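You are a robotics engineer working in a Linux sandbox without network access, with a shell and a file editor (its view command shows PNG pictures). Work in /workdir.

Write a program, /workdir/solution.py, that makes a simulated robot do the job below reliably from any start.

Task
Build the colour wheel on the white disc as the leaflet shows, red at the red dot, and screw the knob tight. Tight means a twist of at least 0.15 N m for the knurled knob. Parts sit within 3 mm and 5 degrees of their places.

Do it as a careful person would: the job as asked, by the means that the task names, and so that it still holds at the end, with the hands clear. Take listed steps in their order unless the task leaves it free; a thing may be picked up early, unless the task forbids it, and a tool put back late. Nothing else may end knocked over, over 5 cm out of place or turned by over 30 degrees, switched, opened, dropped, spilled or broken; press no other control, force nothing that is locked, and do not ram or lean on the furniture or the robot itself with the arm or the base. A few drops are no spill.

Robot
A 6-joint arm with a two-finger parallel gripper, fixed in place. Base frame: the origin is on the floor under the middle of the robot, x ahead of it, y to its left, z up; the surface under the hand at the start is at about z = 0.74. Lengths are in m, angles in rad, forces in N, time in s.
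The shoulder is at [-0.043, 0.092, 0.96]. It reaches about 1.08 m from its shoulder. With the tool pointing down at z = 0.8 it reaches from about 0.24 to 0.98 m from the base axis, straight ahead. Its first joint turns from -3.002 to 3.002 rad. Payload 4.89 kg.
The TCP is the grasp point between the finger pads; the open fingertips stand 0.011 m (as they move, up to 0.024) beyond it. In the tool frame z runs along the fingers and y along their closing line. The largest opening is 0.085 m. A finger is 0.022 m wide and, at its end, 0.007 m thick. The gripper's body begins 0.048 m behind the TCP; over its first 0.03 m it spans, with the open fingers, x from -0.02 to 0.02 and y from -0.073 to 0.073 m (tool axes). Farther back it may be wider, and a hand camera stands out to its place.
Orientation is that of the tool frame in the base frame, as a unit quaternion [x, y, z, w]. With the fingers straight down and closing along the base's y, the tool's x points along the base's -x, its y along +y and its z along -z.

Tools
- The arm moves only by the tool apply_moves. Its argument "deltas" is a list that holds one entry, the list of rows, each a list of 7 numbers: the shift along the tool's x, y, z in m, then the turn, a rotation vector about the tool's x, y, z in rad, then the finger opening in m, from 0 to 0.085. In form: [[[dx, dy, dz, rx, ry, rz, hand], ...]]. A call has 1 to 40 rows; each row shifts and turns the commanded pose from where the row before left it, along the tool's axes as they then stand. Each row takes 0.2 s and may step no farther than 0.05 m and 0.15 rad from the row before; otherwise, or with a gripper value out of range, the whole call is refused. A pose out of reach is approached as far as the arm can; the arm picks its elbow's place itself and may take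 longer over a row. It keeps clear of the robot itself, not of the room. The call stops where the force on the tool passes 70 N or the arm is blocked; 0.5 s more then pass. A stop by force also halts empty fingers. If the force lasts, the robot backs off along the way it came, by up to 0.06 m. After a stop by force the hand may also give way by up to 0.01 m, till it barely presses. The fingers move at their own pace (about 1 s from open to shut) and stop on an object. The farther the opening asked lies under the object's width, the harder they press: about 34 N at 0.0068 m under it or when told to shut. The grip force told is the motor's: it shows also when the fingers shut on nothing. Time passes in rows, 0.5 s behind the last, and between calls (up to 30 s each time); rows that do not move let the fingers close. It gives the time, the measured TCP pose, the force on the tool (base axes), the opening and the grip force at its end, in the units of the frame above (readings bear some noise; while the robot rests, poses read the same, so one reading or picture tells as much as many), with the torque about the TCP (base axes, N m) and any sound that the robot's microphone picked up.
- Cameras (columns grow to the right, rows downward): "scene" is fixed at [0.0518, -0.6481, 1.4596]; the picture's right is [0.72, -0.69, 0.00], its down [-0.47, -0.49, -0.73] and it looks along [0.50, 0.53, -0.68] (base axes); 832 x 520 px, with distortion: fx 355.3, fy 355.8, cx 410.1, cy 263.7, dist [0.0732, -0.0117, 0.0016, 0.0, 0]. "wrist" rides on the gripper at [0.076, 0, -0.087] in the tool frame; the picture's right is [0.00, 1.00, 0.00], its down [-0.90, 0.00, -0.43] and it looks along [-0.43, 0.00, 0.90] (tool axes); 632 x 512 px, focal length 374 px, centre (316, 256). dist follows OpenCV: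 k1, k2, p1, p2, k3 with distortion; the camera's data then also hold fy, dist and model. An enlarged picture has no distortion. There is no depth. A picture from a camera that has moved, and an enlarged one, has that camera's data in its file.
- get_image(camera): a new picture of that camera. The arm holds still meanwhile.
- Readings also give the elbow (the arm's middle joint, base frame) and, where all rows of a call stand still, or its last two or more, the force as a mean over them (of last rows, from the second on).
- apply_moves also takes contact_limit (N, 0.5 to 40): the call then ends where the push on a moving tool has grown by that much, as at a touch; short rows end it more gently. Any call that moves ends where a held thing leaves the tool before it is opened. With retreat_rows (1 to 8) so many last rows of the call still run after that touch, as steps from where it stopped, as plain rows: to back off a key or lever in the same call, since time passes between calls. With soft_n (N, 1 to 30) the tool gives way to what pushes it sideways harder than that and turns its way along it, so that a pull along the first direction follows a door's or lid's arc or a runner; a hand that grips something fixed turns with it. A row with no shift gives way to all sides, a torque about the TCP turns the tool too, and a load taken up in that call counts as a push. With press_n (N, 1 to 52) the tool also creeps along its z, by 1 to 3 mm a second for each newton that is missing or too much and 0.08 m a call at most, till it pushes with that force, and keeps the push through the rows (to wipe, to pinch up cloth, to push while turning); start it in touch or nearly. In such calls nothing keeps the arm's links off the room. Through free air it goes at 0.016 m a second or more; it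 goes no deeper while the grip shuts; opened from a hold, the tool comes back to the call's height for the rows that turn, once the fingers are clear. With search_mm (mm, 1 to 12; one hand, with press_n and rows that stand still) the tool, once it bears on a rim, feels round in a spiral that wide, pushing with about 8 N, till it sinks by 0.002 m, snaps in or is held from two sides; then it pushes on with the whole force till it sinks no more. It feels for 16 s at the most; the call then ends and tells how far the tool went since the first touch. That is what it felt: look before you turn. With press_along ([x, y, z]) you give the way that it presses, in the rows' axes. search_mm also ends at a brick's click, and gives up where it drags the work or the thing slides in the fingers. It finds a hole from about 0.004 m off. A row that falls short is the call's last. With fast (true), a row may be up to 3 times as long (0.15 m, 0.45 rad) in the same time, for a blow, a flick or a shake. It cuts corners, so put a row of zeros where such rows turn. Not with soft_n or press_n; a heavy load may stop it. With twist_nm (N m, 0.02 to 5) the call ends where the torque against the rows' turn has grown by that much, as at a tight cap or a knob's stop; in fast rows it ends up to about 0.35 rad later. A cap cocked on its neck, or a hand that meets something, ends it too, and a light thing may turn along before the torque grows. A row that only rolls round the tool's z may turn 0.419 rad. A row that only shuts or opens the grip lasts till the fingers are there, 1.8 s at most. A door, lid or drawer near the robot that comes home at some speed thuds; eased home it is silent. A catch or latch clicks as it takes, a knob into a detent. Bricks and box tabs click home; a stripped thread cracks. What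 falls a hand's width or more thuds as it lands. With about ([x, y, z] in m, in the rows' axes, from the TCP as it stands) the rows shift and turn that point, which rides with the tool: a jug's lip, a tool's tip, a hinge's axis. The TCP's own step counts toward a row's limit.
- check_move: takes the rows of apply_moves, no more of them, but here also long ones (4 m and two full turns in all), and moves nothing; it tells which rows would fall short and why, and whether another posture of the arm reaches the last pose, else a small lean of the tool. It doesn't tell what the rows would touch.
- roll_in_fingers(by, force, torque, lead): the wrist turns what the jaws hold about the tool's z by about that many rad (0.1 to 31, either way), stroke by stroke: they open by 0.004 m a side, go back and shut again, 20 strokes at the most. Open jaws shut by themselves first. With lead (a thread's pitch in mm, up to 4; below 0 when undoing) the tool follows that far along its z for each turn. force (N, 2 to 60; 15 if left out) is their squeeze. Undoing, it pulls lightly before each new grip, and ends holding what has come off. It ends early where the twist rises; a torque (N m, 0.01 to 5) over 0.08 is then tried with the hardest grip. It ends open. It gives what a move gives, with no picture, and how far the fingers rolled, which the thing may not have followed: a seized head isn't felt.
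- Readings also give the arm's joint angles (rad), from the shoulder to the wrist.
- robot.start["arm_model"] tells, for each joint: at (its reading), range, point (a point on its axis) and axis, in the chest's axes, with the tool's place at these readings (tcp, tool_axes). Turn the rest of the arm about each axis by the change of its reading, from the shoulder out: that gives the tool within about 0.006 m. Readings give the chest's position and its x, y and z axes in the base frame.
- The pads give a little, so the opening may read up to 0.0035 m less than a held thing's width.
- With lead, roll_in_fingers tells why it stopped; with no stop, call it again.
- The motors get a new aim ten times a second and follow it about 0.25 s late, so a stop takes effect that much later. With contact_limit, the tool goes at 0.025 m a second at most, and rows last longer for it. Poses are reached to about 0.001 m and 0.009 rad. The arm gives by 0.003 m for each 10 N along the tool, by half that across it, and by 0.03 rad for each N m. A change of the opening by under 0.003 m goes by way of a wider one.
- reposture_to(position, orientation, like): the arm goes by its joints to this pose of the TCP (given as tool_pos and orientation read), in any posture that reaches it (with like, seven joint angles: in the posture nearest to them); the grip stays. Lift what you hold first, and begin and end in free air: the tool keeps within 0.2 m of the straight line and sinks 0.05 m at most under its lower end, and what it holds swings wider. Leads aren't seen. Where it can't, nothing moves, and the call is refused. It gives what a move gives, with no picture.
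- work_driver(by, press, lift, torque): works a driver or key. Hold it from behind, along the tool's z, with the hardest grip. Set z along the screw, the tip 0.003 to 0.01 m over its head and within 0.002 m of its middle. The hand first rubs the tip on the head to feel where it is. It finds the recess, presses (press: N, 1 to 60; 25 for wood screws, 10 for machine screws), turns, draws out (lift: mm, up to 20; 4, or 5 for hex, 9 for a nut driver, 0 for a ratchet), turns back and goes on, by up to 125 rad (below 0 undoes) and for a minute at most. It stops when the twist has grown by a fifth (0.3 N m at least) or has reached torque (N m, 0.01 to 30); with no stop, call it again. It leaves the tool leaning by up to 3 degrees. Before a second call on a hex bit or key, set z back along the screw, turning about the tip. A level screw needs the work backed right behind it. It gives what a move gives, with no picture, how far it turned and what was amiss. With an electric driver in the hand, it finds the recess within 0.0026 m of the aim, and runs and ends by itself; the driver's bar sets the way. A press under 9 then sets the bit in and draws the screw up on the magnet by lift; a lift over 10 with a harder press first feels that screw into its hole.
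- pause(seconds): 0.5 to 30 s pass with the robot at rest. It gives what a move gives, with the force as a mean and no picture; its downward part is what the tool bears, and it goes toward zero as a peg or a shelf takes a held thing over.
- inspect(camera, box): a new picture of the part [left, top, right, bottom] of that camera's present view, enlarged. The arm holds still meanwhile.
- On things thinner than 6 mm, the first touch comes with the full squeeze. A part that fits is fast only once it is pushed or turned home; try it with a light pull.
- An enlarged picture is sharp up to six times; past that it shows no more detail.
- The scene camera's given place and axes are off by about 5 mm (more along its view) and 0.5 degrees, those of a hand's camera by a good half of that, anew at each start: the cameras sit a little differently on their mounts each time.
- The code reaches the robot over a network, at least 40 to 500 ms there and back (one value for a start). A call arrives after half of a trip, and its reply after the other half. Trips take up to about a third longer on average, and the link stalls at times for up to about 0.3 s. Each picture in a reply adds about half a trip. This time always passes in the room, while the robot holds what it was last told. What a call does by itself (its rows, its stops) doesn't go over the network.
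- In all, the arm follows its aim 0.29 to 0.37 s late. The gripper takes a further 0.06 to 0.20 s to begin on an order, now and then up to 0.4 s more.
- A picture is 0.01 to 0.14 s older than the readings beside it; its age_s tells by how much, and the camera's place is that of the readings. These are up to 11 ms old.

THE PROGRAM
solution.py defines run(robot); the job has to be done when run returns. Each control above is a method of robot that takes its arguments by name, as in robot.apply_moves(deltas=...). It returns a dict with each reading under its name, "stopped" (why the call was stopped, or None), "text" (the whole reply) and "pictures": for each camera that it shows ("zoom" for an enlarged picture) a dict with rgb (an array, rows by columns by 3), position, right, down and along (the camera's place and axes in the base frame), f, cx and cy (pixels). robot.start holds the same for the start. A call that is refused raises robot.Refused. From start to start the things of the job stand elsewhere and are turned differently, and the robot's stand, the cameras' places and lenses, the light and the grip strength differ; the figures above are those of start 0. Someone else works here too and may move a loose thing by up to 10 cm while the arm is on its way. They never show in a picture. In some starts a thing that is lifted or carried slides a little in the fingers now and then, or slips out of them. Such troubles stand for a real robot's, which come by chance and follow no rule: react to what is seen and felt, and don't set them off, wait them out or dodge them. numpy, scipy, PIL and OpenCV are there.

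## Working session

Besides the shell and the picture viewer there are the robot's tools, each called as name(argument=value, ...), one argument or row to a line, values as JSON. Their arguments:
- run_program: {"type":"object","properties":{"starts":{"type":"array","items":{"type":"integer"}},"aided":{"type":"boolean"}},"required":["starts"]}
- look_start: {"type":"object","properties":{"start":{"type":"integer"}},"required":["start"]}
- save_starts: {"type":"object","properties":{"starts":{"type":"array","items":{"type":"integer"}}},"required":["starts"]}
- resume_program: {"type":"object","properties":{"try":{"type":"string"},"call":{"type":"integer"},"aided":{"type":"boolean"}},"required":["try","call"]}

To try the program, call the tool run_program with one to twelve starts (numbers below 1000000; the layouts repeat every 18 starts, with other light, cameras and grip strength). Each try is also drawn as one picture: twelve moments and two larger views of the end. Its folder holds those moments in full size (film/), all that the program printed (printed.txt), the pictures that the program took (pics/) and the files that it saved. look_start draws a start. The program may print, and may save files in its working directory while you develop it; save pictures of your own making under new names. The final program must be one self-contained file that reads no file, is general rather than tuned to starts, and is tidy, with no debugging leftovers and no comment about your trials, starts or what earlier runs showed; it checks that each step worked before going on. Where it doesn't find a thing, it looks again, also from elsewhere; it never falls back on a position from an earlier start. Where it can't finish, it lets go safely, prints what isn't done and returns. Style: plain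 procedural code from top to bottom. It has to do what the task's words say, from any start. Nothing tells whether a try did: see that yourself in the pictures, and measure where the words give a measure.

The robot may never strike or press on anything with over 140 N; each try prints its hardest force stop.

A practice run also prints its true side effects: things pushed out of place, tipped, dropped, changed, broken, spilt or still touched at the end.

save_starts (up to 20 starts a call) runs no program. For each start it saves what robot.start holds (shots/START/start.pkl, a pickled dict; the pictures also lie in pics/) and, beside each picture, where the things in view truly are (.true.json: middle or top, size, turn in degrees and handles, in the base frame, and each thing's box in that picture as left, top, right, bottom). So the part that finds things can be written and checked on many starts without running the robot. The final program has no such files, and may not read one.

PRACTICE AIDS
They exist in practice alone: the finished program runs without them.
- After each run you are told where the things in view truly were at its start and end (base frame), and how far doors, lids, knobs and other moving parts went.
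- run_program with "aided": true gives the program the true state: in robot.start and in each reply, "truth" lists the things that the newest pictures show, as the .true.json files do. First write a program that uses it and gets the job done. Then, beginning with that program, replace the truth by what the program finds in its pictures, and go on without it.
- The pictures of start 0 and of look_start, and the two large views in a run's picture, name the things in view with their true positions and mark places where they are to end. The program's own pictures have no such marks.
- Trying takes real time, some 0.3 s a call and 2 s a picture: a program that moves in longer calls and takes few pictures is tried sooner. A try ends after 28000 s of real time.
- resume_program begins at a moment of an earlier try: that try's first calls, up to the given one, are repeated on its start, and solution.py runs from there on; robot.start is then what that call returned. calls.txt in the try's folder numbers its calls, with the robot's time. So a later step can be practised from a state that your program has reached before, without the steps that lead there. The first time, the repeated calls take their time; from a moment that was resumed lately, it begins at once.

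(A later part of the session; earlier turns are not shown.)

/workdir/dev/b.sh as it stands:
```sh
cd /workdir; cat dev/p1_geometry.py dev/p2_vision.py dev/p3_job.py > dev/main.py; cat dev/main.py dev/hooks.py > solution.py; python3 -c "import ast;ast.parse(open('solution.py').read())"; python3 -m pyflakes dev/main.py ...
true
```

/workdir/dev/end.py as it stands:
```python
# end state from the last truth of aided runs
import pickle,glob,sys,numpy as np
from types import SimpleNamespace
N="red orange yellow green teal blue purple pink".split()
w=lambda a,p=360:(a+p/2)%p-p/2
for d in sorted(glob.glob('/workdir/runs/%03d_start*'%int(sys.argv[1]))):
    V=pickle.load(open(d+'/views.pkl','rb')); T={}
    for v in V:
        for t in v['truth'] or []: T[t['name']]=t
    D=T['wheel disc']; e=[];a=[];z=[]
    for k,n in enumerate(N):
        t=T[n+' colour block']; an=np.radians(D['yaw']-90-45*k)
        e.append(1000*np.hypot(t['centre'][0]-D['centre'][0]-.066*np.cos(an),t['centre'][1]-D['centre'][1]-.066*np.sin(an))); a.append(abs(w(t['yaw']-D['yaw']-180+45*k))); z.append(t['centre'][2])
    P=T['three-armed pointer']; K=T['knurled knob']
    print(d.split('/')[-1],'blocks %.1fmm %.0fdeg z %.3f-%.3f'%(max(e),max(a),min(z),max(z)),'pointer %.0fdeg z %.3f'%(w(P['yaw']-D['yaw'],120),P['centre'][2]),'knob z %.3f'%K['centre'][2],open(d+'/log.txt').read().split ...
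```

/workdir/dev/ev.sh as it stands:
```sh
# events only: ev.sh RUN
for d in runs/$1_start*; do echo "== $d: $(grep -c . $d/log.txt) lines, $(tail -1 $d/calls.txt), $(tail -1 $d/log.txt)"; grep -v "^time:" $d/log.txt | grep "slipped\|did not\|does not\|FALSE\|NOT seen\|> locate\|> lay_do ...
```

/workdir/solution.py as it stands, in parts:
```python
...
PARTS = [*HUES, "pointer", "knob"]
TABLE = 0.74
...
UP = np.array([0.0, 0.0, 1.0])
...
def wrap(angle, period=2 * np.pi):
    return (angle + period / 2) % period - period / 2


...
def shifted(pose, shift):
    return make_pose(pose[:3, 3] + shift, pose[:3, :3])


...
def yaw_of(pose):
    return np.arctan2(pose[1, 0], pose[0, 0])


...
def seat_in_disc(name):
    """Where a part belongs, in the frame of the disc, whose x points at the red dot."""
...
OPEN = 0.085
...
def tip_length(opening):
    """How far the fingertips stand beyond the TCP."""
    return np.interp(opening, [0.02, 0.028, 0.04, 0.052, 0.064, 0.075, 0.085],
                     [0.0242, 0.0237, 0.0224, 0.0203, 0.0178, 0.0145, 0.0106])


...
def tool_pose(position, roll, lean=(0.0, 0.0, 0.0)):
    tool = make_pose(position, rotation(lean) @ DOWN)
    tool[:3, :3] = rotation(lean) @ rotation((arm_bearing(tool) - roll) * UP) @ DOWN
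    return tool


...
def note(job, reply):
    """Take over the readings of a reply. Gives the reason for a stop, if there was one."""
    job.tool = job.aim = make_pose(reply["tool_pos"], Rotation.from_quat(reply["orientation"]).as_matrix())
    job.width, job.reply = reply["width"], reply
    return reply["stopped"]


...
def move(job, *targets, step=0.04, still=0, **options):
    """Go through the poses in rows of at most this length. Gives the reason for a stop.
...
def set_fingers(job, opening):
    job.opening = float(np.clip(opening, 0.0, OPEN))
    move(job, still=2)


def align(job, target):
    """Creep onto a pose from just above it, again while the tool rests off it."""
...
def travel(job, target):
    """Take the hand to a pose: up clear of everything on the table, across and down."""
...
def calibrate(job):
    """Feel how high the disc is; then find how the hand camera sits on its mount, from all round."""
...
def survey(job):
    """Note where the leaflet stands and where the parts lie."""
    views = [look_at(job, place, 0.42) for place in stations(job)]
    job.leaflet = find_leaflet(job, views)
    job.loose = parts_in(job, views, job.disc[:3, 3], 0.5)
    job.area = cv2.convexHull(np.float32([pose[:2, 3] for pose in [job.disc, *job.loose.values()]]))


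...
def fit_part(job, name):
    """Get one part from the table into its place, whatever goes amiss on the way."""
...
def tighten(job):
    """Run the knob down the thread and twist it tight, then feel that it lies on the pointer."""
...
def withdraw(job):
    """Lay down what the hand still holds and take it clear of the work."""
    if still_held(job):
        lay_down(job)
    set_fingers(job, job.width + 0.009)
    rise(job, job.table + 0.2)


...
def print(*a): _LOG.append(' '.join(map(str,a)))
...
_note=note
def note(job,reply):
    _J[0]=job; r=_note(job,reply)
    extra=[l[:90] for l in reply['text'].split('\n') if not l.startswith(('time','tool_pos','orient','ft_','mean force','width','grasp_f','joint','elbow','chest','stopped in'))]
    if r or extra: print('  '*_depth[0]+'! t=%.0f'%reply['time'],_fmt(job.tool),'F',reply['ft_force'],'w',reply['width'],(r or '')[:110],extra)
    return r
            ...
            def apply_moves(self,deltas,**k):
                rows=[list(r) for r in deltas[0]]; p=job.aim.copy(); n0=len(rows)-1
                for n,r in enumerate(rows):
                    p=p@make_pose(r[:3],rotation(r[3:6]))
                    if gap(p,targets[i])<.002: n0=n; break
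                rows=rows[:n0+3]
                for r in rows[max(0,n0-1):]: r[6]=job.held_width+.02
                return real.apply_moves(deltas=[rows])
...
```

run_program(
  starts=[27,28,29,30],
  aided=true,
)

```text
start 27: the program ran to its end; ended at 1745 s after 677 calls; force stops 0; side effects: none; picture: runs/032_start27/film.png
truly, at the start (base frame, m): wheel disc middle [0.301, 0.788, 0.773], turned -3.0 degrees; red colour block middle [0.619, 0.684, 0.748], turned 38.0 degrees; orange colour block middle [0.066, 0.78, 0.748], turned 44.0 degrees; yellow colour block middle [0.673, 0.813, 0.748], turned 5.0 degrees; green colour block middle [0.207, 0.565, 0.748], turned -59.0 degrees; teal colour block middle [0.483, 0.546, 0.748], turned 63.0 degrees; blue colour block middle [0.049, 0.907, 0.748], turned 97.0 degrees; purple colour block middle [0.12, 0.663, 0.748], turned -13.0 degrees; pink colour block middle [0.549, 0.826, 0.748], turned 167.0 degrees; three-armed pointer middle [0.335, 0.545, 0.747], turned -142.0 degrees; knurled knob middle [0.504, 0.725, 0.748], turned 9.0 degrees
truly, at the end (base frame, m): wheel disc middle [0.301, 0.787, 0.773], turned -4.0 degrees; red colour block middle [0.296, 0.721, 0.77], turned 176.0 degrees; orange colour block middle [0.251, 0.744, 0.77], turned 131.0 degrees; yellow colour block middle [0.235, 0.792, 0.77], turned 86.0 degrees; green colour block middle [0.257, 0.837, 0.77], turned 42.0 degrees; teal colour block middle [0.305, 0.853, 0.77], turned -4.0 degrees; blue colour block middle [0.35, 0.831, 0.77], turned -49.0 degrees; purple colour block middle [0.366, 0.783, 0.77], turned -94.0 degrees; pink colour block middle [0.344, 0.738, 0.77], turned -139.0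 degrees; three-armed pointer middle [0.313, 0.793, 0.786], turned 116.0 degrees; knurled knob middle [0.301, 0.787, 0.801], turned 50.0 degrees; leaflet middle [0.348, 1.03, 0.873], turned 1.0 degrees
['the wheel is built and the knob is tight']

start 28: the program ran to its end; ended at 1736 s after 628 calls; force stops 0; side effects: none; picture: runs/032_start28/film.png
truly, at the start (base frame, m): wheel disc middle [0.781, 0.477, 0.773], turned -45.0 degrees; red colour block middle [0.847, 0.143, 0.748], turned 25.0 degrees; orange colour block middle [0.555, 0.222, 0.748], turned 150.0 degrees; yellow colour block middle [1.011, 0.26, 0.748], turned -133.0 degrees; green colour block middle [0.523, 0.398, 0.748], turned -24.0 degrees; teal colour block middle [0.721, 0.142, 0.748], turned 138.0 degrees; blue colour block middle [0.619, 0.699, 0.748], turned -61.0 degrees; purple colour block middle [0.505, 0.529, 0.748], turned -166.0 degrees; pink colour block middle [0.972, 0.395, 0.748], turned -1.0 degrees; three-armed pointer middle [0.655, 0.334, 0.747], turned -156.0 degrees; knurled knob middle [0.827, 0.254, 0.748], turned 149.0 degrees
truly, at the end (base frame, m): wheel disc middle [0.781, 0.477, 0.773], turned -45.0 degrees; red colour block middle [0.735, 0.43, 0.77], turned 135.0 degrees; orange colour block middle [0.715, 0.477, 0.77], turned 90.0 degrees; yellow colour block middle [0.734, 0.523, 0.77], turned 45.0 degrees; green colour block middle [0.781, 0.543, 0.77], turned 1.0 degrees; teal colour block middle [0.828, 0.524, 0.77], turned -44.0 degrees; blue colour block middle [0.847, 0.477, 0.77], turned -90.0 degrees; purple colour block middle [0.828, 0.43, 0.77], turned -134.0 degrees; pink colour block middle [0.781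, 0.411, 0.77], turned -179.0 degrees; three-armed pointer middle [0.778, 0.49, 0.786], turned -165.0 degrees; knurled knob middle [0.781, 0.477, 0.801], turned 139.0 degrees; leaflet middle [0.961, 0.635, 0.873], turned -45.0 degrees
['the wheel is built and the knob is tight']

start 29: the program ran to its end; ended at 1787 s after 645 calls; force stops 0; side effects: none; picture: runs/032_start29/film.png
truly, at the start (base frame, m): wheel disc middle [0.691, -0.182, 0.773], turned -91.0 degrees; red colour block middle [0.597, -0.363, 0.748], turned -97.0 degrees; orange colour block middle [0.767, -0.001, 0.748], turned -127.0 degrees; yellow colour block middle [0.592, -0.515, 0.748], turned -32.0 degrees; green colour block middle [0.488, 0.029, 0.748], turned -123.0 degrees; teal colour block middle [0.416, -0.166, 0.748], turned 83.0 degrees; blue colour block middle [0.727, 0.125, 0.748], turned -29.0 degrees; purple colour block middle [0.606, -0.001, 0.748], turned -73.0 degrees; pink colour block middle [0.69, -0.413, 0.748], turned -78.0 degrees; three-armed pointer middle [0.505, -0.205, 0.747], turned 91.0 degrees; knurled knob middle [0.468, -0.358, 0.748], turned -176.0 degrees
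truly, at the end (base frame, m): wheel disc middle [0.691, -0.182, 0.773], turned -91.0 degrees; red colour block middle [0.625, -0.182, 0.77], turned 90.0 degrees; orange colour block middle [0.645, -0.135, 0.77], turned 44.0 degrees; yellow colour block middle [0.692, -0.117, 0.77], turned -1.0 degrees; green colour block middle [0.738, -0.136, 0.77], turned -45.0 degrees; teal colour block middle [0.757, -0.183, 0.77], turned -90.0 degrees; blue colour block middle [0.737, -0.23, 0.77], turned -136.0 degrees; purple colour block middle [0.691, -0.248, 0.77], turned 179.0 degrees; pink colour block middle [0.644, -0.229, 0.77], turned 134.0 degrees; three-armed pointer middle [0.697, -0.171, 0.786], turned 150.0 degrees; knurled knob middle [0.608, -0.247, 0.776], turned 101.0 degrees; thumb nut middle [0.655, -0.595, 0.748], turned -90.0 degrees; pressure block middle [0.585, -0.595, 0.747], turned -86.0 degrees; thumb nut middle [0.655, -0.655, 0.748], turned -90.0 degrees; pressure block middle [0.585, -0.655, 0.747], turned -94.0 degrees; brass spacer middle [0.52, -0.595, 0.746], turned -95.0 degrees
["stopped: the knob part lies out of the hand's reach; not done: knob"]

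start 30: the program ran to its end; ended at 1422 s after 575 calls; force stops 0; side effects: none; picture: runs/032_start30/film.png
truly, at the start (base frame, m): wheel disc middle [0.347, 0.719, 0.773], turned 4.0 degrees; red colour block middle [0.522, 0.543, 0.748], turned 72.0 degrees; orange colour block middle [0.151, 0.667, 0.748], turned -15.0 degrees; yellow colour block middle [0.638, 0.852, 0.748], turned 40.0 degrees; green colour block middle [0.127, 0.475, 0.748], turned 32.0 degrees; teal colour block middle [0.388, 0.465, 0.748], turned 81.0 degrees; blue colour block middle [0.062, 0.878, 0.748], turned -80.0 degrees; purple colour block middle [0.017, 0.616, 0.748], turned 92.0 degrees; pink colour block middle [0.568, 0.756, 0.748], turned 171.0 degrees; three-armed pointer middle [0.266, 0.495, 0.747], turned -80.0 degrees; knurled knob middle [0.589, 0.554, 0.748], turned -5.0 degrees
truly, at the end (base frame, m): wheel disc middle [0.346, 0.719, 0.773], turned 3.0 degrees; red colour block middle [0.35, 0.653, 0.77], turned -177.0 degrees; orange colour block middle [0.302, 0.67, 0.77], turned 138.0 degrees; yellow colour block middle [0.28, 0.715, 0.77], turned 93.0 degrees; green colour block middle [0.297, 0.763, 0.77], turned 49.0 degrees; teal colour block middle [0.342, 0.785, 0.77], turned 3.0 degrees; blue colour block middle [0.39, 0.768, 0.77], turned -42.0 degrees; purple colour block middle [0.412, 0.722, 0.77], turned -87.0 degrees; pink colour block middle [0.395, 0.675, 0.77], turned -131.0 degrees; three-armed pointer middle [0.334, 0.725, 0.786], turned -116.0 degrees; knurled knob middle [0.346, 0.719, 0.801], turned 43.0 degrees; leaflet middle [0.345, 0.965, 0.873], turned -1.0 degrees; thumb nut middle [0.745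, 0.705, 0.748], turned 0.0 degrees
['the wheel is built and the knob is tight']
```

```bash
cd /workdir; python3 dev/end.py 32; for s in 27 28 29 30; do echo == $s; grep "DROP\|upside\|did not\|does not\|stopped:\|FALSE\|fallen\|Error" runs/032_start$s/log.txt | grep -v "^ *!" | sed 's/^ *//' | cut -c1-100 ; done
```

```text
032_start27 blocks 1.1mm 1deg z 0.770-0.770 pointer 0deg z 0.786 knob z 0.801 the wheel is built and the knob is tight
032_start28 blocks 0.7mm 1deg z 0.770-0.770 pointer 0deg z 0.786 knob z 0.801 the wheel is built and the knob is tight
032_start29 blocks 1.2mm 1deg z 0.770-0.770 pointer 1deg z 0.786 knob z 0.776 stopped: the knob part lies out of the hand's reach; not don
032_start30 blocks 0.6mm 1deg z 0.770-0.770 pointer 1deg z 0.786 knob z 0.801 the wheel is built and the knob is tight
== 27
DROP red V12 from 42 r=150 [0.419, 0.695, 0.756] tilt 22 [0.733, 0.78]
hover FALSE None <-43.6 -83.4 197.0 y-122.7 t0.1>
DROP orange V23 from 50 r=130 [0.176, 0.753, 0.761] tilt 34 [0.74, 0.782]
hover FALSE None <44.9 41.5 192.9 y-113.5 t0.2>
fallen_part (orange) = <180.4 753.4 754.5 y98.6 t34.5>
DROP yellow V35 from 61 r=148 [0.442, 0.743, 0.757] tilt 24 [0.732, 0.782]
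hover FALSE None <20.5 -69.8 195.4 y-121.9 t0.3>
fallen_part (yellow) = <439.1 742.5 750.6 y30.0 t23.1>
DROP green V45 from 47 r=187 [0.219, 0.62, 0.748] tilt 0 [0.74, 0.756]
hover FALSE None <45.2 -18.4 205.1 y-114.7 t0.2>
DROP teal V51 from 47 r=157 [0.411, 0.676, 0.748] tilt 0 [0.74, 0.756]
hover FALSE None <7.4 -83.5 204.4 y-123.1 t0.6>
DROP blue V59 from 48 r=181 [0.146, 0.881, 0.748] tilt 0 [0.74, 0.756]
hover FALSE None <-13.8 59.1 205.7 y-108.2 t0.2>
DROP purple V65 from 45 r=181 [0.156, 0.68, 0.748] tilt 0 [0.74, 0.756]
hover FALSE None <-9.9 42.8 206.1 y-113.8 t0.4>
DROP pink V73 from 48 r=146 [0.433, 0.725, 0.748] tilt 0 [0.74, 0.756]
hover FALSE None <-23.4 -85.9 205.1 y-121.1 t0.1>
DROP pointer V81 from 78 r=131 [0.314, 0.657, 0.762] tilt 23 [0.74, 0.784]
hover FALSE None <103.3 -10.8 189.6 y-117.7 t0.5>
fallen_part (pointer) = <317.5 648.5 751.1 y111.5 t23.4>
DROP pointer V88 from 77 r=31 [0.306, 0.757, 0.785] tilt 0 [0.778, 0.792]
hover FALSE None <1.7 -5.2 168.8 y-116.4 t0.3>
fallen_part (pointer) = <298.1 747.1 778.5 y47.6 t0.7>
DROP knob V99 from 78 r=83 [0.381, 0.764, 0.786] tilt 0 [0.778, 0.794]
hover FALSE None <-7.4 -55.6 167.7 y-117.6 t0.1>
fallen_part (knob) = <381.2 764.0 778.0 y5.7 t1.2>
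DROP knob V106 from 77 r=69 [0.369, 0.776, 0.786] tilt 0 [0.778, 0.794]
hover FALSE None <-48.5 -2.3 167.7 y-116.1 t0.1>
fallen_part (knob) = <369.8 776.0 779.1 y-4.0 t0.9>
DROP knob V113 from 48 r=148 [0.447, 0.763, 0.748] tilt 0 [0.74, 0.756]
hover FALSE None <4.9 -60.3 203.2 y-121.8 t0.3>
== 28
DROP red V12 from 42 r=185 [0.787, 0.293, 0.748] tilt 0 [0.74, 0.756]
hover FALSE None <-20.4 -69.2 204.2 y-162.4 t0.4>
DROP orange V18 from 49 r=157 [0.648, 0.395, 0.748] tilt 0 [0.74, 0.756]
hover FALSE None <98.5 -39.1 205.4 y-154.1 t0.2>
DROP yellow V28 from 41 r=164 [0.846, 0.327, 0.748] tilt 0 [0.74, 0.756]
hover FALSE None <-26.8 -43.8 204.6 y-163.6 t0.3>
DROP green V34 from 49 r=156 [0.625, 0.483, 0.748] tilt 0 [0.74, 0.756]
hover FALSE None <77.3 -2.2 204.2 y-151.5 t0.1>
DROP teal V40 from 49 r=170 [0.766, 0.308, 0.748] tilt 0 [0.74, 0.756]
hover FALSE None <-37.8 8.9 205.7 y-163.6 t0.5>
DROP blue V46 from 47 r=176 [0.69, 0.628, 0.748] tilt 0 [0.74, 0.756]
hover FALSE None <-40.8 76.5 202.5 y-147.8 t0.2>
DROP purple V52 from 61 r=143 [0.638, 0.484, 0.757] tilt 24 [0.732, 0.783]
hover FALSE None <109.1 44.5 196.6 y-153.7 t0.2>
fallen_part (purple) = <640.5 483.7 750.4 y-163.0 t24.1>
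DROP pink V64 from 48 r=162 [0.833, 0.324, 0.748] tilt 0 [0.74, 0.756]
hover FALSE None <-35.0 -48.2 205.0 y-162.1 t0.4>
DROP pointer V70 from 78 r=66 [0.733, 0.433, 0.785] tilt 0 [0.778, 0.792]
hover FALSE None <42.9 -21.5 167.8 y-155.3 t0.3>
fallen_part (pointer) = <736.3 420.3 778.9 y106.9 t0.7>
DROP pointer V77 from 76 r=85 [0.711, 0.429, 0.785] tilt 0 [0.778, 0.792]
hover FALSE None <56.8 -8.2 168.1 y-156.3 t0.2>
fallen_part (pointer) = <717.4 417.5 778.5 y-0.0 t0.6>
DROP knob V88 from 79 r=49 [0.788, 0.429, 0.786] tilt 0 [0.778, 0.794]
hover FALSE None <-0.7 -42.2 164.9 y-155.2 t0.4>
fallen_part (knob) = <787.2 429.7 778.2 y-10.1 t1.1>
DROP knob V95 from 75 r=83 [0.808, 0.399, 0.786] tilt 0 [0.778, 0.794]
hover FALSE None <-53.9 -27.4 169.0 y-157.9 t0.2>
fallen_part (knob) = <807.5 399.9 777.8 y-1.5 t2.0>
DROP knob V102 from 77 r=50 [0.798, 0.43, 0.786] tilt 0 [0.778, 0.794]
hover FALSE None <-18.1 -7.4 168.7 y-155.3 t0.5>
fallen_part (knob) = <797.9 430.6 778.4 y-4.6 t0.9>
== 29
DROP red V12 from 31 r=166 [0.598, -0.32, 0.748] tilt 0 [0.74, 0.756]
hover FALSE None <-27.1 -10.3 205.6 y139.5 t0.2>
DROP orange V18 from 41 r=135 [0.694, -0.048, 0.759] tilt 31 [0.73, 0.789]
hover FALSE None <-19.0 46.7 193.7 y160.4 t0.2>
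fallen_part (orange) = <693.8 -52.5 753.1 y117.1 t31.0>
DROP yellow V28 from 46 r=166 [0.637, -0.339, 0.748] tilt 0 [0.74, 0.756]
hover FALSE None <-48.4 -50.2 205.4 y143.6 t0.2>
DROP green V34 from 47 r=150 [0.622, -0.05, 0.757] tilt 23 [0.732, 0.781]
hover FALSE None <83.2 44.2 196.1 y158.4 t0.3>
DROP teal V45 from 75 r=175 [0.52, -0.148, 0.748] tilt 180 [0.74, 0.756]
hover FALSE None <70.1 -62.6 204.9 y149.7 t0.2>
the teal part lies upside down
fallen_part (teal) = <476.6 -59.5 764.3 y52.9 t89.6>
DROP blue V58 from 63 r=146 [0.73, -0.042, 0.748] tilt 0 [0.74, 0.756]
hover FALSE None <40.5 92.1 204.3 y158.1 t0.3>
DROP purple V64 from 63 r=185 [0.616, -0.014, 0.748] tilt 180 [0.74, 0.756]
hover FALSE None <76.4 98.4 202.0 y155.5 t0.4>
the purple part lies upside down
fallen_part (purple) = <618.6 23.0 764.3 y49.6 t90.0>
DROP pink V77 from 48 r=153 [0.666, -0.333, 0.748] tilt 0 [0.74, 0.756]
hover FALSE None <-17.9 -21.0 203.0 y142.6 t0.2>
DROP pointer V83 from 63 r=136 [0.558, -0.206, 0.76] tilt 21 [0.74, 0.781]
hover FALSE None <1.3 -63.8 193.2 y147.5 t0.5>
fallen_part (pointer) = <549.2 -202.5 749.6 y94.4 t20.8>
DROP pointer V90 from 62 r=139 [0.554, -0.203, 0.747] tilt 0 [0.74, 0.754]
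hover FALSE None <18.0 -33.6 206.1 y148.0 t0.6>
DROP knob V97 from 76 r=105 [0.608, -0.247, 0.776] tilt 90 [0.76, 0.792]
hover FALSE None <-9.7 -60.9 174.6 y149.1 t0.2>
fallen_part (knob) = None
fallen_part (knob) = None
fallen_part (knob) = None
fallen_part (knob) = None
fallen_part (knob) = None
fallen_part (knob) = None
fallen_part (knob) = <585.8 -655.2 758.4 y-46.0 t58.0>
fallen_part (knob) = None
fallen_part (knob) = None
fallen_part (knob) = None
fallen_part (knob) = None
fallen_part (knob) = None
fallen_part (knob) = None
fallen_part (knob) = <823.8 -610.3 758.6 y-76.0 t64.8>
stopped: the knob part lies out of the hand's reach; not done: knob
== 30
DROP red V12 from 49 r=123 [0.411, 0.614, 0.766] tilt 25 [0.74, 0.792]
hover FALSE None <-14.1 -86.8 188.3 y-125.9 t0.3>
fallen_part (red) = <409.2 616.9 759.0 y165.7 t25.2>
DROP orange V22 from 41 r=145 [0.217, 0.655, 0.748] tilt 0 [0.74, 0.756]
hover FALSE None <21.1 24.2 206.8 y-117.6 t0.1>
DROP yellow V30 from 42 r=189 [0.527, 0.661, 0.748] tilt 0 [0.74, 0.756]
hover FALSE None <-77.9 -90.5 204.2 y-129.8 t0.2>
DROP green V36 from 48 r=159 [0.216, 0.63, 0.748] tilt 0 [0.74, 0.756]
hover FALSE None <58.4 18.3 205.0 y-116.2 t0.1>
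DROP teal V42 from 49 r=154 [0.371, 0.567, 0.748] tilt 0 [0.74, 0.756]
hover FALSE None <14.2 -39.7 204.5 y-126.8 t0.3>
DROP blue V50 from 46 r=144 [0.256, 0.831, 0.757] tilt 24 [0.732, 0.783]
hover FALSE None <0.7 95.1 194.9 y-116.9 t0.5>
fallen_part (blue) = <257.2 828.5 751.1 y-83.0 t23.9>
DROP purple V60 from 48 r=162 [0.195, 0.663, 0.748] tilt 0 [0.74, 0.756]
hover FALSE None <-2.2 61.7 204.3 y-116.1 t0.4>
DROP pink V66 from 48 r=175 [0.521, 0.734, 0.748] tilt 0 [0.74, 0.756]
hover FALSE None <-78.2 -27.6 204.0 y-128.6 t0.3>
DROP pointer V72 from 48 r=197 [0.271, 0.538, 0.747] tilt 0 [0.74, 0.754]
hover FALSE None <51.0 42.9 203.5 y-124.9 t0.6>
DROP pointer V75 from 62 r=163 [0.27, 0.576, 0.753] tilt 18 [0.728, 0.778]
hover FALSE None <102.3 2.4 199.0 y-123.3 t0.2>
fallen_part (pointer) = <283.8 578.0 749.2 y61.6 t18.3>
hover FALSE None <0.3 0.0 27.5 y-150.3 t0.3>
DROP knob V88 from 76 r=81 [0.412, 0.671, 0.786] tilt 0 [0.778, 0.794]
hover FALSE None <-43.9 -111.0 167.9 y-123.0 t0.4>
fallen_part (knob) = <412.5 671.4 778.8 y-13.3 t0.7>
DROP knob V95 from 40 r=195 [0.5, 0.599, 0.748] tilt 0 [0.74, 0.756]
hover FALSE None <3.3 -117.3 203.9 y-131.8 t0.4>
```

```bash
cd /workdir && grep -h -A4 "> tighten" runs/032_start2[78]/log.txt runs/028_start*/log.txt | cut -c1-330 | grep -v "^--"; cat > dev/tight.py <<'E'

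# development: measure the knob's tightness by turning it on slowly
_cw=check_wheel
def check_wheel(job):
    def truth():
        r=job.robot.get_image(camera='wrist'); T={t['name']:t for t in r['truth']}
        return [T[n]['yaw'] if n in T else None for n in('knurled knob','wheel disc','three-armed pointer')]
    _cw(job)
    goal=tool_pose(job.disc[:3,3]+(seat_in_disc('knob')[2,3]+0.005+tip_length(.0275))*UP,0.)
    job.opening=.04; travel(job,shifted(goal,.03*UP)); align(job,shifted(goal,.02*UP)); move(job,goal,step=.002,contact_limit=5.)
    print('TIGHT before',truth()); r=job.robot.pause(seconds=1.); t0=r['ft_torque'][2]; set_fingers(job,0.); y0=yaw_of(job.tool)
    for k in range(14):
        r=job.robot.apply_moves(deltas=[[[0,0,0,0,0,.006,0.]]+[[0.]*7]*4]); note(job,r)
        print('TIGHT hand %.1f'%np.degrees(wrap(yaw_of(job.tool)-y0)),'torque %.3f'%(r['ft_torque'][2]-t0),truth())
    set_fingers(job,.04)
E
sh dev/b.sh; cat dev/tight.py >> solution.py
```

```text
> tighten () t=1562
  ! t=1629 <300.7 787.3 822.3 y97.5 t0.7> F [0.3, -0.5, 0.2] w 0.0412  ['fingers rolled: 18.326', 'strokes: 7']
  ! t=1695 <300.5 788.3 818.9 y98.2 t0.7> F [-0.7, -0.9, -0.4] w 0.0412  ['fingers rolled: 15.708', 'strokes: 6']
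  ! t=1730 <300.5 787.2 818.2 y-143.9 t0.6> F [-0.1, 0.0, -0.3] w 0.0412 the twist at the wrist rose to the torque asked for ['fingers rolled: 3.665', 'strokes: 4', 'stopped: the twist at the wrist rose to the torque asked for']
    ! t=1737 <301.0 788.2 832.9 y-116.5 t0.2> F [-0.4, 0.7, -0.4] w 0.0003 stopped in row 11: the force on the tool changed by as much as was asked; the commanded pose now lies on the r []
> tighten () t=1554
  ! t=1621 <781.7 477.1 822.0 y56.0 t0.9> F [1.2, -0.4, 1.1] w 0.0411  ['fingers rolled: 18.326', 'strokes: 7']
  ! t=1685 <781.1 476.5 819.1 y56.1 t0.9> F [-0.8, -0.1, -0.3] w 0.0411  ['fingers rolled: 15.708', 'strokes: 6']
  ! t=1720 <781.5 476.8 818.2 y-175.8 t1.2> F [-0.6, 0.7, -0.4] w 0.0411 the twist at the wrist rose to the torque asked for ['fingers rolled: 3.595', 'strokes: 4', 'stopped: the twist at the wrist rose to the torque asked for']
    ! t=1727 <780.7 477.4 832.9 y-155.2 t0.3> F [-0.6, 0.2, 1.2] w 0.0003 stopped in row 11: the force on the tool changed by as much as was asked; the commanded pose now lies on the r []
> tighten () t=468
  ! t=533 <699.3 375.0 822.4 y45.2 t1.0> F [0.3, -0.3, 0.4] w 0.0416  ['fingers rolled: 18.326', 'strokes: 7']
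  ! t=596 <699.5 375.2 821.7 y45.6 t0.6> F [-0.2, 0.4, 0.5] w 0.0412  ['fingers rolled: 15.708', 'strokes: 6']
  ! t=631 <699.5 375.2 821.6 y-178.2 t0.7> F [-0.3, 0.6, 0.6] w 0.0412 the twist at the wrist rose to the torque asked for ['fingers rolled: 3.526', 'strokes: 4', 'stopped: the twist at the wrist rose to the torque asked for']
    ! t=637 <699.5 375.1 832.7 y-160.0 t0.2> F [-0.1, 1.2, 0.8] w 0.0001 stopped in row 11: the force on the tool changed by as much as was asked; the commanded pose now lies on the r []
> tighten () t=524
  ! t=588 <346.8 719.5 821.5 y83.9 t0.7> F [0.9, 0.2, 0.1] w 0.0411  ['fingers rolled: 18.326', 'strokes: 7']
  ! t=650 <347.2 719.7 818.8 y83.8 t1.0> F [-0.1, 0.0, 0.1] w 0.0411  ['fingers rolled: 15.708', 'strokes: 6']
  ! t=685 <346.9 719.2 817.9 y-134.7 t1.0> F [-0.2, 0.4, -0.4] w 0.0411 the twist at the wrist rose to the torque asked for ['fingers rolled: 3.56', 'strokes: 4', 'stopped: the twist at the wrist rose to the torque asked for']
    ! t=690 <346.7 719.1 832.6 y-121.8 t0.1> F [0.1, -0.4, 1.7] w 0.0 stopped in row 11: the force on the tool changed by as much as was asked; the commanded pose now lies on the r []
> tighten () t=622
  ! t=688 <746.3 341.5 821.8 y49.9 t0.6> F [-0.1, -0.6, 0.1] w 0.0413  ['fingers rolled: 18.326', 'strokes: 7']
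  ! t=751 <746.1 341.4 818.2 y50.2 t1.2> F [0.6, -0.6, -0.3] w 0.0413  ['fingers rolled: 15.708', 'strokes: 6']
  ! t=786 <746.1 341.4 818.0 y172.0 t0.8> F [0.9, 0.5, -0.6] w 0.0419 the twist at the wrist rose to the torque asked for ['fingers rolled: 3.648', 'strokes: 4', 'stopped: the twist at the wrist rose to the torque asked for']
    ! t=793 <746.1 342.6 832.9 y-163.9 t0.3> F [0.4, -0.4, -0.2] w 0.0 stopped in row 11: the force on the tool changed by as much as was asked; the commanded pose now lies on the r []
```

run_program(
  starts=[31,32],
  aided=true,
)

```text
start 31: the program ran to its end; ended at 770 s after 298 calls; force stops 0; side effects: none; picture: runs/033_start31/film.png
truly, at the start (base frame, m): wheel disc middle [0.66, -0.13, 0.773], turned -90.0 degrees; red colour block middle [0.506, -0.418, 0.748], turned -27.0 degrees; orange colour block middle [0.674, 0.051, 0.748], turned -82.0 degrees; yellow colour block middle [0.79, -0.443, 0.748], turned -180.0 degrees; green colour block middle [0.553, 0.072, 0.748], turned 59.0 degrees; teal colour block middle [0.389, -0.281, 0.748], turned -132.0 degrees; blue colour block middle [0.767, 0.064, 0.748], turned -146.0 degrees; purple colour block middle [0.449, 0.03, 0.748], turned 173.0 degrees; pink colour block middle [0.567, -0.31, 0.748], turned 68.0 degrees; three-armed pointer middle [0.382, -0.146, 0.747], turned -41.0 degrees; knurled knob middle [0.659, -0.383, 0.748], turned -42.0 degrees
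truly, at the end (base frame, m): wheel disc middle [0.659, -0.13, 0.773], turned -91.0 degrees; red colour block middle [0.593, -0.129, 0.77], turned 90.0 degrees; orange colour block middle [0.613, -0.082, 0.77], turned 44.0 degrees; yellow colour block middle [0.66, -0.064, 0.77], turned -1.0 degrees; green colour block middle [0.706, -0.083, 0.77], turned -46.0 degrees; teal colour block middle [0.725, -0.13, 0.77], turned -91.0 degrees; blue colour block middle [0.705, -0.177, 0.77], turned -136.0 degrees; purple colour block middle [0.658, -0.195, 0.77], turned 179.0 degrees; pink colour block middle [0.612, -0.175, 0.77], turned 134.0 degrees; three-armed pointer middle [0.646, -0.129, 0.786], turned -91.0 degrees; knurled knob middle [0.659, -0.13, 0.801], turned -64.0 degrees; leaflet middle [0.929, -0.13, 0.873], turned -90.0 degrees
['the wheel is built and the knob is tight']

start 32: the program ran to its end; ended at 697 s after 300 calls; force stops 0; side effects: none; picture: runs/033_start32/film.png
truly, at the start (base frame, m): wheel disc middle [0.657, -0.196, 0.773], turned -88.0 degrees; red colour block middle [0.585, -0.371, 0.748], turned -87.0 degrees; orange colour block middle [0.692, 0.025, 0.748], turned 95.0 degrees; yellow colour block middle [0.767, -0.378, 0.748], turned -97.0 degrees; green colour block middle [0.446, 0.033, 0.748], turned -100.0 degrees; teal colour block middle [0.456, -0.344, 0.748], turned -32.0 degrees; blue colour block middle [0.552, -0.006, 0.748], turned 68.0 degrees; purple colour block middle [0.418, -0.129, 0.748], turned 123.0 degrees; pink colour block middle [0.679, -0.405, 0.748], turned 71.0 degrees; three-armed pointer middle [0.455, -0.24, 0.747], turned 11.0 degrees; knurled knob middle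 [0.597, -0.465, 0.748], turned 62.0 degrees
truly, at the end (base frame, m): wheel disc middle [0.657, -0.195, 0.773], turned -88.0 degrees; red colour block middle [0.591, -0.197, 0.77], turned 92.0 degrees; orange colour block middle [0.609, -0.15, 0.77], turned 47.0 degrees; yellow colour block middle [0.655, -0.129, 0.77], turned 2.0 degrees; green colour block middle [0.702, -0.147, 0.77], turned -43.0 degrees; teal colour block middle [0.723, -0.193, 0.77], turned -88.0 degrees; blue colour block middle [0.705, -0.24, 0.77], turned -133.0 degrees; purple colour block middle [0.659, -0.261, 0.77], turned -178.0 degrees; pink colour block middle [0.612, -0.243, 0.77], turned 137.0 degrees; three-armed pointer middle [0.664, -0.207, 0.786], turned 32.0 degrees; knurled knob middle [0.657, -0.195, 0.801], turned 72.0 degrees; leaflet middle [0.929, -0.18, 0.873], turned -90.0 degrees; thumb nut middle [0.655, -0.595, 0.748], turned -90.0 degrees
['the wheel is built and the knob is tight']
```

```bash
cd /workdir; grep -h "TIGHT\|torque asked" runs/033_start*/log.txt | cut -c1-250; sh dev/ev.sh 033
```

```text
  ! t=704 <659.5 -129.7 822.6 y133.6 t0.8> F [-0.8, 0.0, 0.5] w 0.0415 the twist at the wrist rose to the torque asked for ['fingers rolled: 3.56', 'strokes: 4', 'stopped: the twist at the wrist rose to the torque asked for']
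TIGHT before [-62.0, -90.0, -89.0]
TIGHT hand -0.2 torque 0.070 [-62.0, -90.0, -89.0]
TIGHT hand -0.2 torque 0.010 [-62.0, -90.0, -89.0]
TIGHT hand -0.6 torque 0.060 [-62.0, -90.0, -89.0]
TIGHT hand -0.8 torque 0.100 [-62.0, -90.0, -89.0]
TIGHT hand -1.3 torque 0.110 [-62.0, -90.0, -89.0]
TIGHT hand -1.5 torque 0.140 [-62.0, -90.0, -89.0]
TIGHT hand -2.0 torque 0.020 [-63.0, -90.0, -89.0]
TIGHT hand -2.4 torque 0.050 [-63.0, -90.0, -90.0]
TIGHT hand -2.8 torque 0.040 [-63.0, -90.0, -90.0]
TIGHT hand -3.2 torque 0.080 [-64.0, -91.0, -90.0]
TIGHT hand -3.5 torque 0.130 [-64.0, -91.0, -90.0]
TIGHT hand -3.8 torque 0.110 [-64.0, -91.0, -90.0]
TIGHT hand -4.1 torque 0.080 [-64.0, -91.0, -91.0]
TIGHT hand -4.5 torque 0.100 [-64.0, -91.0, -91.0]
  ! t=644 <656.5 -194.7 821.2 y-179.1 t0.6> F [-0.2, -0.2, 0.5] w 0.0423 the twist at the wrist rose to the torque asked for ['fingers rolled: 4.014', 'strokes: 4', 'stopped: the twist at the wrist rose to the torque asked for']
TIGHT before [75.0, -88.0, 32.0]
TIGHT hand 0.1 torque 0.060 [75.0, -88.0, 32.0]
TIGHT hand -0.3 torque 0.160 [75.0, -88.0, 32.0]
TIGHT hand -0.6 torque 0.190 [75.0, -88.0, 32.0]
TIGHT hand -0.9 torque 0.140 [74.0, -88.0, 32.0]
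TIGHT hand -1.2 torque 0.190 [74.0, -88.0, 32.0]
TIGHT hand -1.6 torque 0.130 [74.0, -88.0, 32.0]
TIGHT hand -1.9 torque 0.130 [74.0, -88.0, 32.0]
TIGHT hand -2.3 torque 0.140 [74.0, -88.0, 32.0]
TIGHT hand -2.5 torque 0.250 [73.0, -88.0, 32.0]
TIGHT hand -2.8 torque 0.100 [73.0, -88.0, 32.0]
TIGHT hand -3.0 torque 0.220 [73.0, -88.0, 32.0]
TIGHT hand -3.4 torque 0.160 [73.0, -88.0, 32.0]
TIGHT hand -3.8 torque 0.270 [73.0, -88.0, 32.0]
TIGHT hand -4.1 torque 0.100 [72.0, -88.0, 32.0]
== runs/033_start31: 174 lines, 298 770.0 s apply_moves, cpu 45 pictures 44
> press () t=111;> locate (pink) t=413;the wheel is built and the knob is tight;
== runs/033_start32: 171 lines, 300 697.0 s apply_moves, cpu 43 pictures 42
> press () t=101;> press () t=186;> press () t=278;the wheel is built and the knob is tight;
```

```bash
cd /workdir && cat > dev/tight.py <<'E'

# development: the knob's angle against the twist put on it
def _curve(job):
    def truth():
        r=job.robot.get_image(camera='wrist'); T={t['name']:t for t in r['truth']}
        return [T[n]['yaw'] if n in T else None for n in('knurled knob','wheel disc','three-armed pointer')]
    def torque(): 
        x=[job.robot.pause(seconds=.5)['ft_torque'][2] for _ in range(6)]; return '%.3f+-%.3f'%(np.mean(x),np.std(x))
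    goal=tool_pose(job.disc[:3,3]+(seat_in_disc('knob')[2,3]+0.005+tip_length(.0275))*UP,0.)
    job.opening=.04; travel(job,shifted(goal,.03*UP)); align(job,shifted(goal,.02*UP)); move(job,goal,step=.002,contact_limit=5.)
    print('TIGHT before',truth(),torque())
    for T in _TS:
        set_fingers(job,0.); y0=yaw_of(job.tool)
        r=job.robot.apply_moves(deltas=[[[0,0,0,0,0,np.sign(T)*.02,0.]]*30],twist_nm=abs(T)); _note(job,r)
        print('TIGHT',T,'hand %.1f'%np.degrees(wrap(yaw_of(job.tool)-y0)),(r['stopped'] or '')[:18],r['ft_torque'][2],torque(),truth())
        set_fingers(job,.036); move(job,goal)
_TS=[.06,.09,.12,.15,.18,.21,.24,.27,.3,.35,.4,-.1,-.15,-.2,-.25,-.3]
def _run(robot):
    job = SimpleNamespace(robot=robot, table=TABLE, mount=np.zeros(6), opening=OPEN, holding=None, grip=None,
                          held_width=0.0, disc=None, leaflet=None, area=None, loose={}, fitted={}, failed=[])
    note(job, robot.start); calibrate(job); survey(job)
    for name in _NAMES: fit_part(job,name)
    tighten(job); _curve(job); withdraw(job)
_NAMES=PARTS
E
sh dev/b.sh; cat dev/tight.py >> solution.py
```

```text
(no output)
```

run_program(
  starts=[31,33],
  aided=true,
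)

```text
start 31: the program ran to its end; ended at 1015 s after 443 calls; force stops 0; side effects: none; picture: runs/034_start31/film.png
truly, at the start (base frame, m): wheel disc middle [0.66, -0.13, 0.773], turned -90.0 degrees; red colour block middle [0.506, -0.418, 0.748], turned -27.0 degrees; orange colour block middle [0.674, 0.051, 0.748], turned -82.0 degrees; yellow colour block middle [0.79, -0.443, 0.748], turned -180.0 degrees; green colour block middle [0.553, 0.072, 0.748], turned 59.0 degrees; teal colour block middle [0.389, -0.281, 0.748], turned -132.0 degrees; blue colour block middle [0.767, 0.064, 0.748], turned -146.0 degrees; purple colour block middle [0.449, 0.03, 0.748], turned 173.0 degrees; pink colour block middle [0.567, -0.31, 0.748], turned 68.0 degrees; three-armed pointer middle [0.382, -0.146, 0.747], turned -41.0 degrees; knurled knob middle [0.659, -0.383, 0.748], turned -42.0 degrees
truly, at the end (base frame, m): wheel disc middle [0.66, -0.13, 0.773], turned -90.0 degrees; red colour block middle [0.594, -0.13, 0.77], turned 89.0 degrees; orange colour block middle [0.613, -0.083, 0.77], turned 45.0 degrees; yellow colour block middle [0.66, -0.064, 0.77], turned 0.0 degrees; green colour block middle [0.706, -0.083, 0.77], turned -45.0 degrees; teal colour block middle [0.726, -0.13, 0.77], turned -90.0 degrees; blue colour block middle [0.706, -0.176, 0.77], turned -135.0 degrees; purple colour block middle [0.659, -0.196, 0.77], turned 180.0 degrees; pink colour block middle [0.613, -0.176, 0.77], turned 135.0 degrees; three-armed pointer middle [0.646, -0.129, 0.786], turned -89.0 degrees; knurled knob middle [0.66, -0.13, 0.801], turned -51.0 degrees; leaflet middle [0.929, -0.13, 0.873], turned -90.0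 degrees
[]

start 33: the program ran to its end; ended at 945 s after 465 calls; force stops 0; side effects: none; picture: runs/034_start33/film.png
truly, at the start (base frame, m): wheel disc middle [0.678, 0.442, 0.773], turned -45.0 degrees; red colour block middle [0.804, 0.282, 0.748], turned 19.0 degrees; orange colour block middle [0.559, 0.581, 0.748], turned 59.0 degrees; yellow colour block middle [1.037, 0.359, 0.748], turned 50.0 degrees; green colour block middle [0.406, 0.374, 0.748], turned 3.0 degrees; teal colour block middle [0.865, 0.19, 0.748], turned -10.0 degrees; blue colour block middle [0.505, 0.697, 0.748], turned 119.0 degrees; purple colour block middle [0.444, 0.513, 0.748], turned -36.0 degrees; pink colour block middle [0.892, 0.353, 0.748], turned 89.0 degrees; three-armed pointer middle [0.509, 0.283, 0.747], turned 172.0 degrees; knurled knob middle [0.603, 0.225, 0.748], turned -173.0 degrees; brass spacer middle [0.894, 0.053, 0.746], turned -50.0 degrees; pressure block middle [0.94, 0.099, 0.747], turned -41.0 degrees
truly, at the end (base frame, m): wheel disc middle [0.678, 0.441, 0.773], turned -45.0 degrees; red colour block middle [0.631, 0.395, 0.77], turned 135.0 degrees; orange colour block middle [0.612, 0.442, 0.77], turned 90.0 degrees; yellow colour block middle [0.631, 0.488, 0.77], turned 45.0 degrees; green colour block middle [0.678, 0.507, 0.77], turned 0.0 degrees; teal colour block middle [0.725, 0.488, 0.77], turned -46.0 degrees; blue colour block middle [0.744, 0.441, 0.77], turned -91.0 degrees; purple colour block middle [0.724, 0.394, 0.77], turned -136.0 degrees; pink colour block middle [0.677, 0.375, 0.77], turned 180.0 degrees; three-armed pointer middle [0.674, 0.454, 0.786], turned -166.0 degrees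; knurled knob middle [0.678, 0.441, 0.801], turned -170.0 degrees; leaflet middle [0.883, 0.616, 0.873], turned -47.0 degrees
[]
```

```bash
cd /workdir; grep -h "TIGHT\|sound" runs/034_start*/log.txt | cut -c1-150
```

```text
TIGHT before [-52.0, -90.0, -89.0] 0.003+-0.027
TIGHT 0.06 hand -0.3 stopped in row 2:  -0.23 -0.008+-0.036 [-52.0, -90.0, -89.0]
TIGHT 0.09 hand -0.8 stopped in row 2:  -0.22 -0.035+-0.038 [-51.0, -90.0, -89.0]
TIGHT 0.12 hand -0.8 stopped in row 2:  -0.23 -0.037+-0.046 [-51.0, -90.0, -89.0]
TIGHT 0.15 hand -11.3 stopped in row 12: -0.24 -0.020+-0.037 [-51.0, -90.0, -89.0]
TIGHT 0.18 hand -10.8 stopped in row 11: -0.24 -0.028+-0.036 [-50.0, -90.0, -89.0]
TIGHT 0.21 hand -11.2 stopped in row 11: -0.16 -0.012+-0.049 [-50.0, -90.0, -89.0]
TIGHT 0.24 hand -12.9 stopped in row 12: -0.06 0.042+-0.051 [-51.0, -90.0, -89.0]
TIGHT 0.27 hand -12.4 stopped in row 12: -0.08 0.025+-0.049 [-51.0, -90.0, -89.0]
TIGHT 0.3 hand -14.0 stopped in row 14: -0.11 0.063+-0.056 [-51.0, -90.0, -89.0]
TIGHT 0.35 hand -14.7 stopped in row 14: -0.06 0.052+-0.058 [-52.0, -90.0, -89.0]
TIGHT 0.4 hand -34.3  0.13 0.015+-0.056 [-54.0, -90.0, -89.0]
TIGHT -0.1 hand 0.8 stopped in row 3:  0.22 -0.012+-0.040 [-54.0, -90.0, -89.0]
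TIGHT -0.15 hand 1.1 stopped in row 3:  0.2 -0.002+-0.060 [-54.0, -90.0, -89.0]
TIGHT -0.2 hand 0.6 stopped in row 3:  0.21 -0.002+-0.061 [-54.0, -90.0, -89.0]
TIGHT -0.25 hand 18.3 stopped in row 17: 0.04 -0.028+-0.046 [-53.0, -90.0, -89.0]
TIGHT -0.3 hand 20.6 stopped in row 19: 0.14 0.020+-0.053 [-51.0, -90.0, -89.0]
TIGHT before [-168.0, -45.0, -166.0] 0.007+-0.018
TIGHT 0.06 hand -0.2 stopped in row 2:  -0.08 0.025+-0.049 [-168.0, -45.0, -166.0]
TIGHT 0.09 hand -0.4 stopped in row 2:  -0.11 0.030+-0.057 [-168.0, -45.0, -166.0]
TIGHT 0.12 hand -0.5 stopped in row 2:  -0.13 0.027+-0.044 [-168.0, -45.0, -166.0]
TIGHT 0.15 hand -0.7 stopped in row 3:  -0.12 0.025+-0.054 [-168.0, -45.0, -166.0]
TIGHT 0.18 hand -0.7 stopped in row 3:  -0.14 0.023+-0.049 [-168.0, -45.0, -166.0]
TIGHT 0.21 hand -0.7 stopped in row 3:  -0.1 0.023+-0.060 [-168.0, -45.0, -166.0]
TIGHT 0.24 hand -0.6 stopped in row 3:  -0.1 0.038+-0.070 [-168.0, -45.0, -166.0]
TIGHT 0.27 hand -1.1 stopped in row 3:  -0.08 0.030+-0.047 [-168.0, -45.0, -166.0]
TIGHT 0.3 hand -1.5 stopped in row 4:  -0.05 0.087+-0.054 [-168.0, -45.0, -166.0]
TIGHT 0.35 hand -2.1 stopped in row 4:  -0.05 0.073+-0.049 [-169.0, -45.0, -166.0]
TIGHT 0.4 hand -33.8  0.36 0.127+-0.036 [-171.0, -45.0, -166.0]
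TIGHT -0.1 hand 0.5 stopped in row 3:  0.11 0.043+-0.056 [-171.0, -45.0, -166.0]
TIGHT -0.15 hand 0.7 stopped in row 3:  0.15 0.003+-0.062 [-171.0, -45.0, -166.0]
TIGHT -0.2 hand 0.8 stopped in row 3:  0.15 0.027+-0.057 [-171.0, -45.0, -166.0]
TIGHT -0.25 hand 0.8 stopped in row 3:  0.12 0.012+-0.042 [-171.0, -45.0, -166.0]
TIGHT -0.3 hand 2.0 stopped in row 3:  0.09 -0.060+-0.019 [-170.0, -45.0, -166.0]
```

```bash
cd /workdir && cat > dev/tight.py <<'E'

# development: the knob's angle against the twist asked of roll_in_fingers
def _curve(job):
    def truth():
        r=job.robot.get_image(camera='wrist'); T={t['name']:t for t in r['truth']}
        return [T[n]['yaw'] if n in T else None for n in('knurled knob','wheel disc','three-armed pointer')],T['knurled knob']['centre'][2]
    for _ in range(4):
        r=job.robot.roll_in_fingers(by=25.0, torque=.05, lead=1.0); print('TIGHT run',r['stopped'],r['text'].split('\n')[-3:],truth())
        if r['stopped']: break
    for T in _TS:
        r=job.robot.roll_in_fingers(by=1.5, torque=T, lead=1.0); _note(job,r)
        print('TIGHT',T,[l for l in r['text'].split('\n') if l.startswith(('fingers','strokes','stopped','sound'))],truth())
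    job.opening=job.width
_TS=[.1,.1,.15,.15,.18,.22,.22,.22,.26,.26,.3,.3,.35,.4]
def _run(robot):
    job = SimpleNamespace(robot=robot, table=TABLE, mount=np.zeros(6), opening=OPEN, holding=None, grip=None,
                          held_width=0.0, disc=None, leaflet=None, area=None, loose={}, fitted={}, failed=[])
    note(job, robot.start); calibrate(job); survey(job)
    for name in _NAMES: fit_part(job,name)
    _curve(job); withdraw(job)
_NAMES=PARTS
E
sh dev/b.sh; cat dev/tight.py >> solution.py
```

```text
(no output)
```

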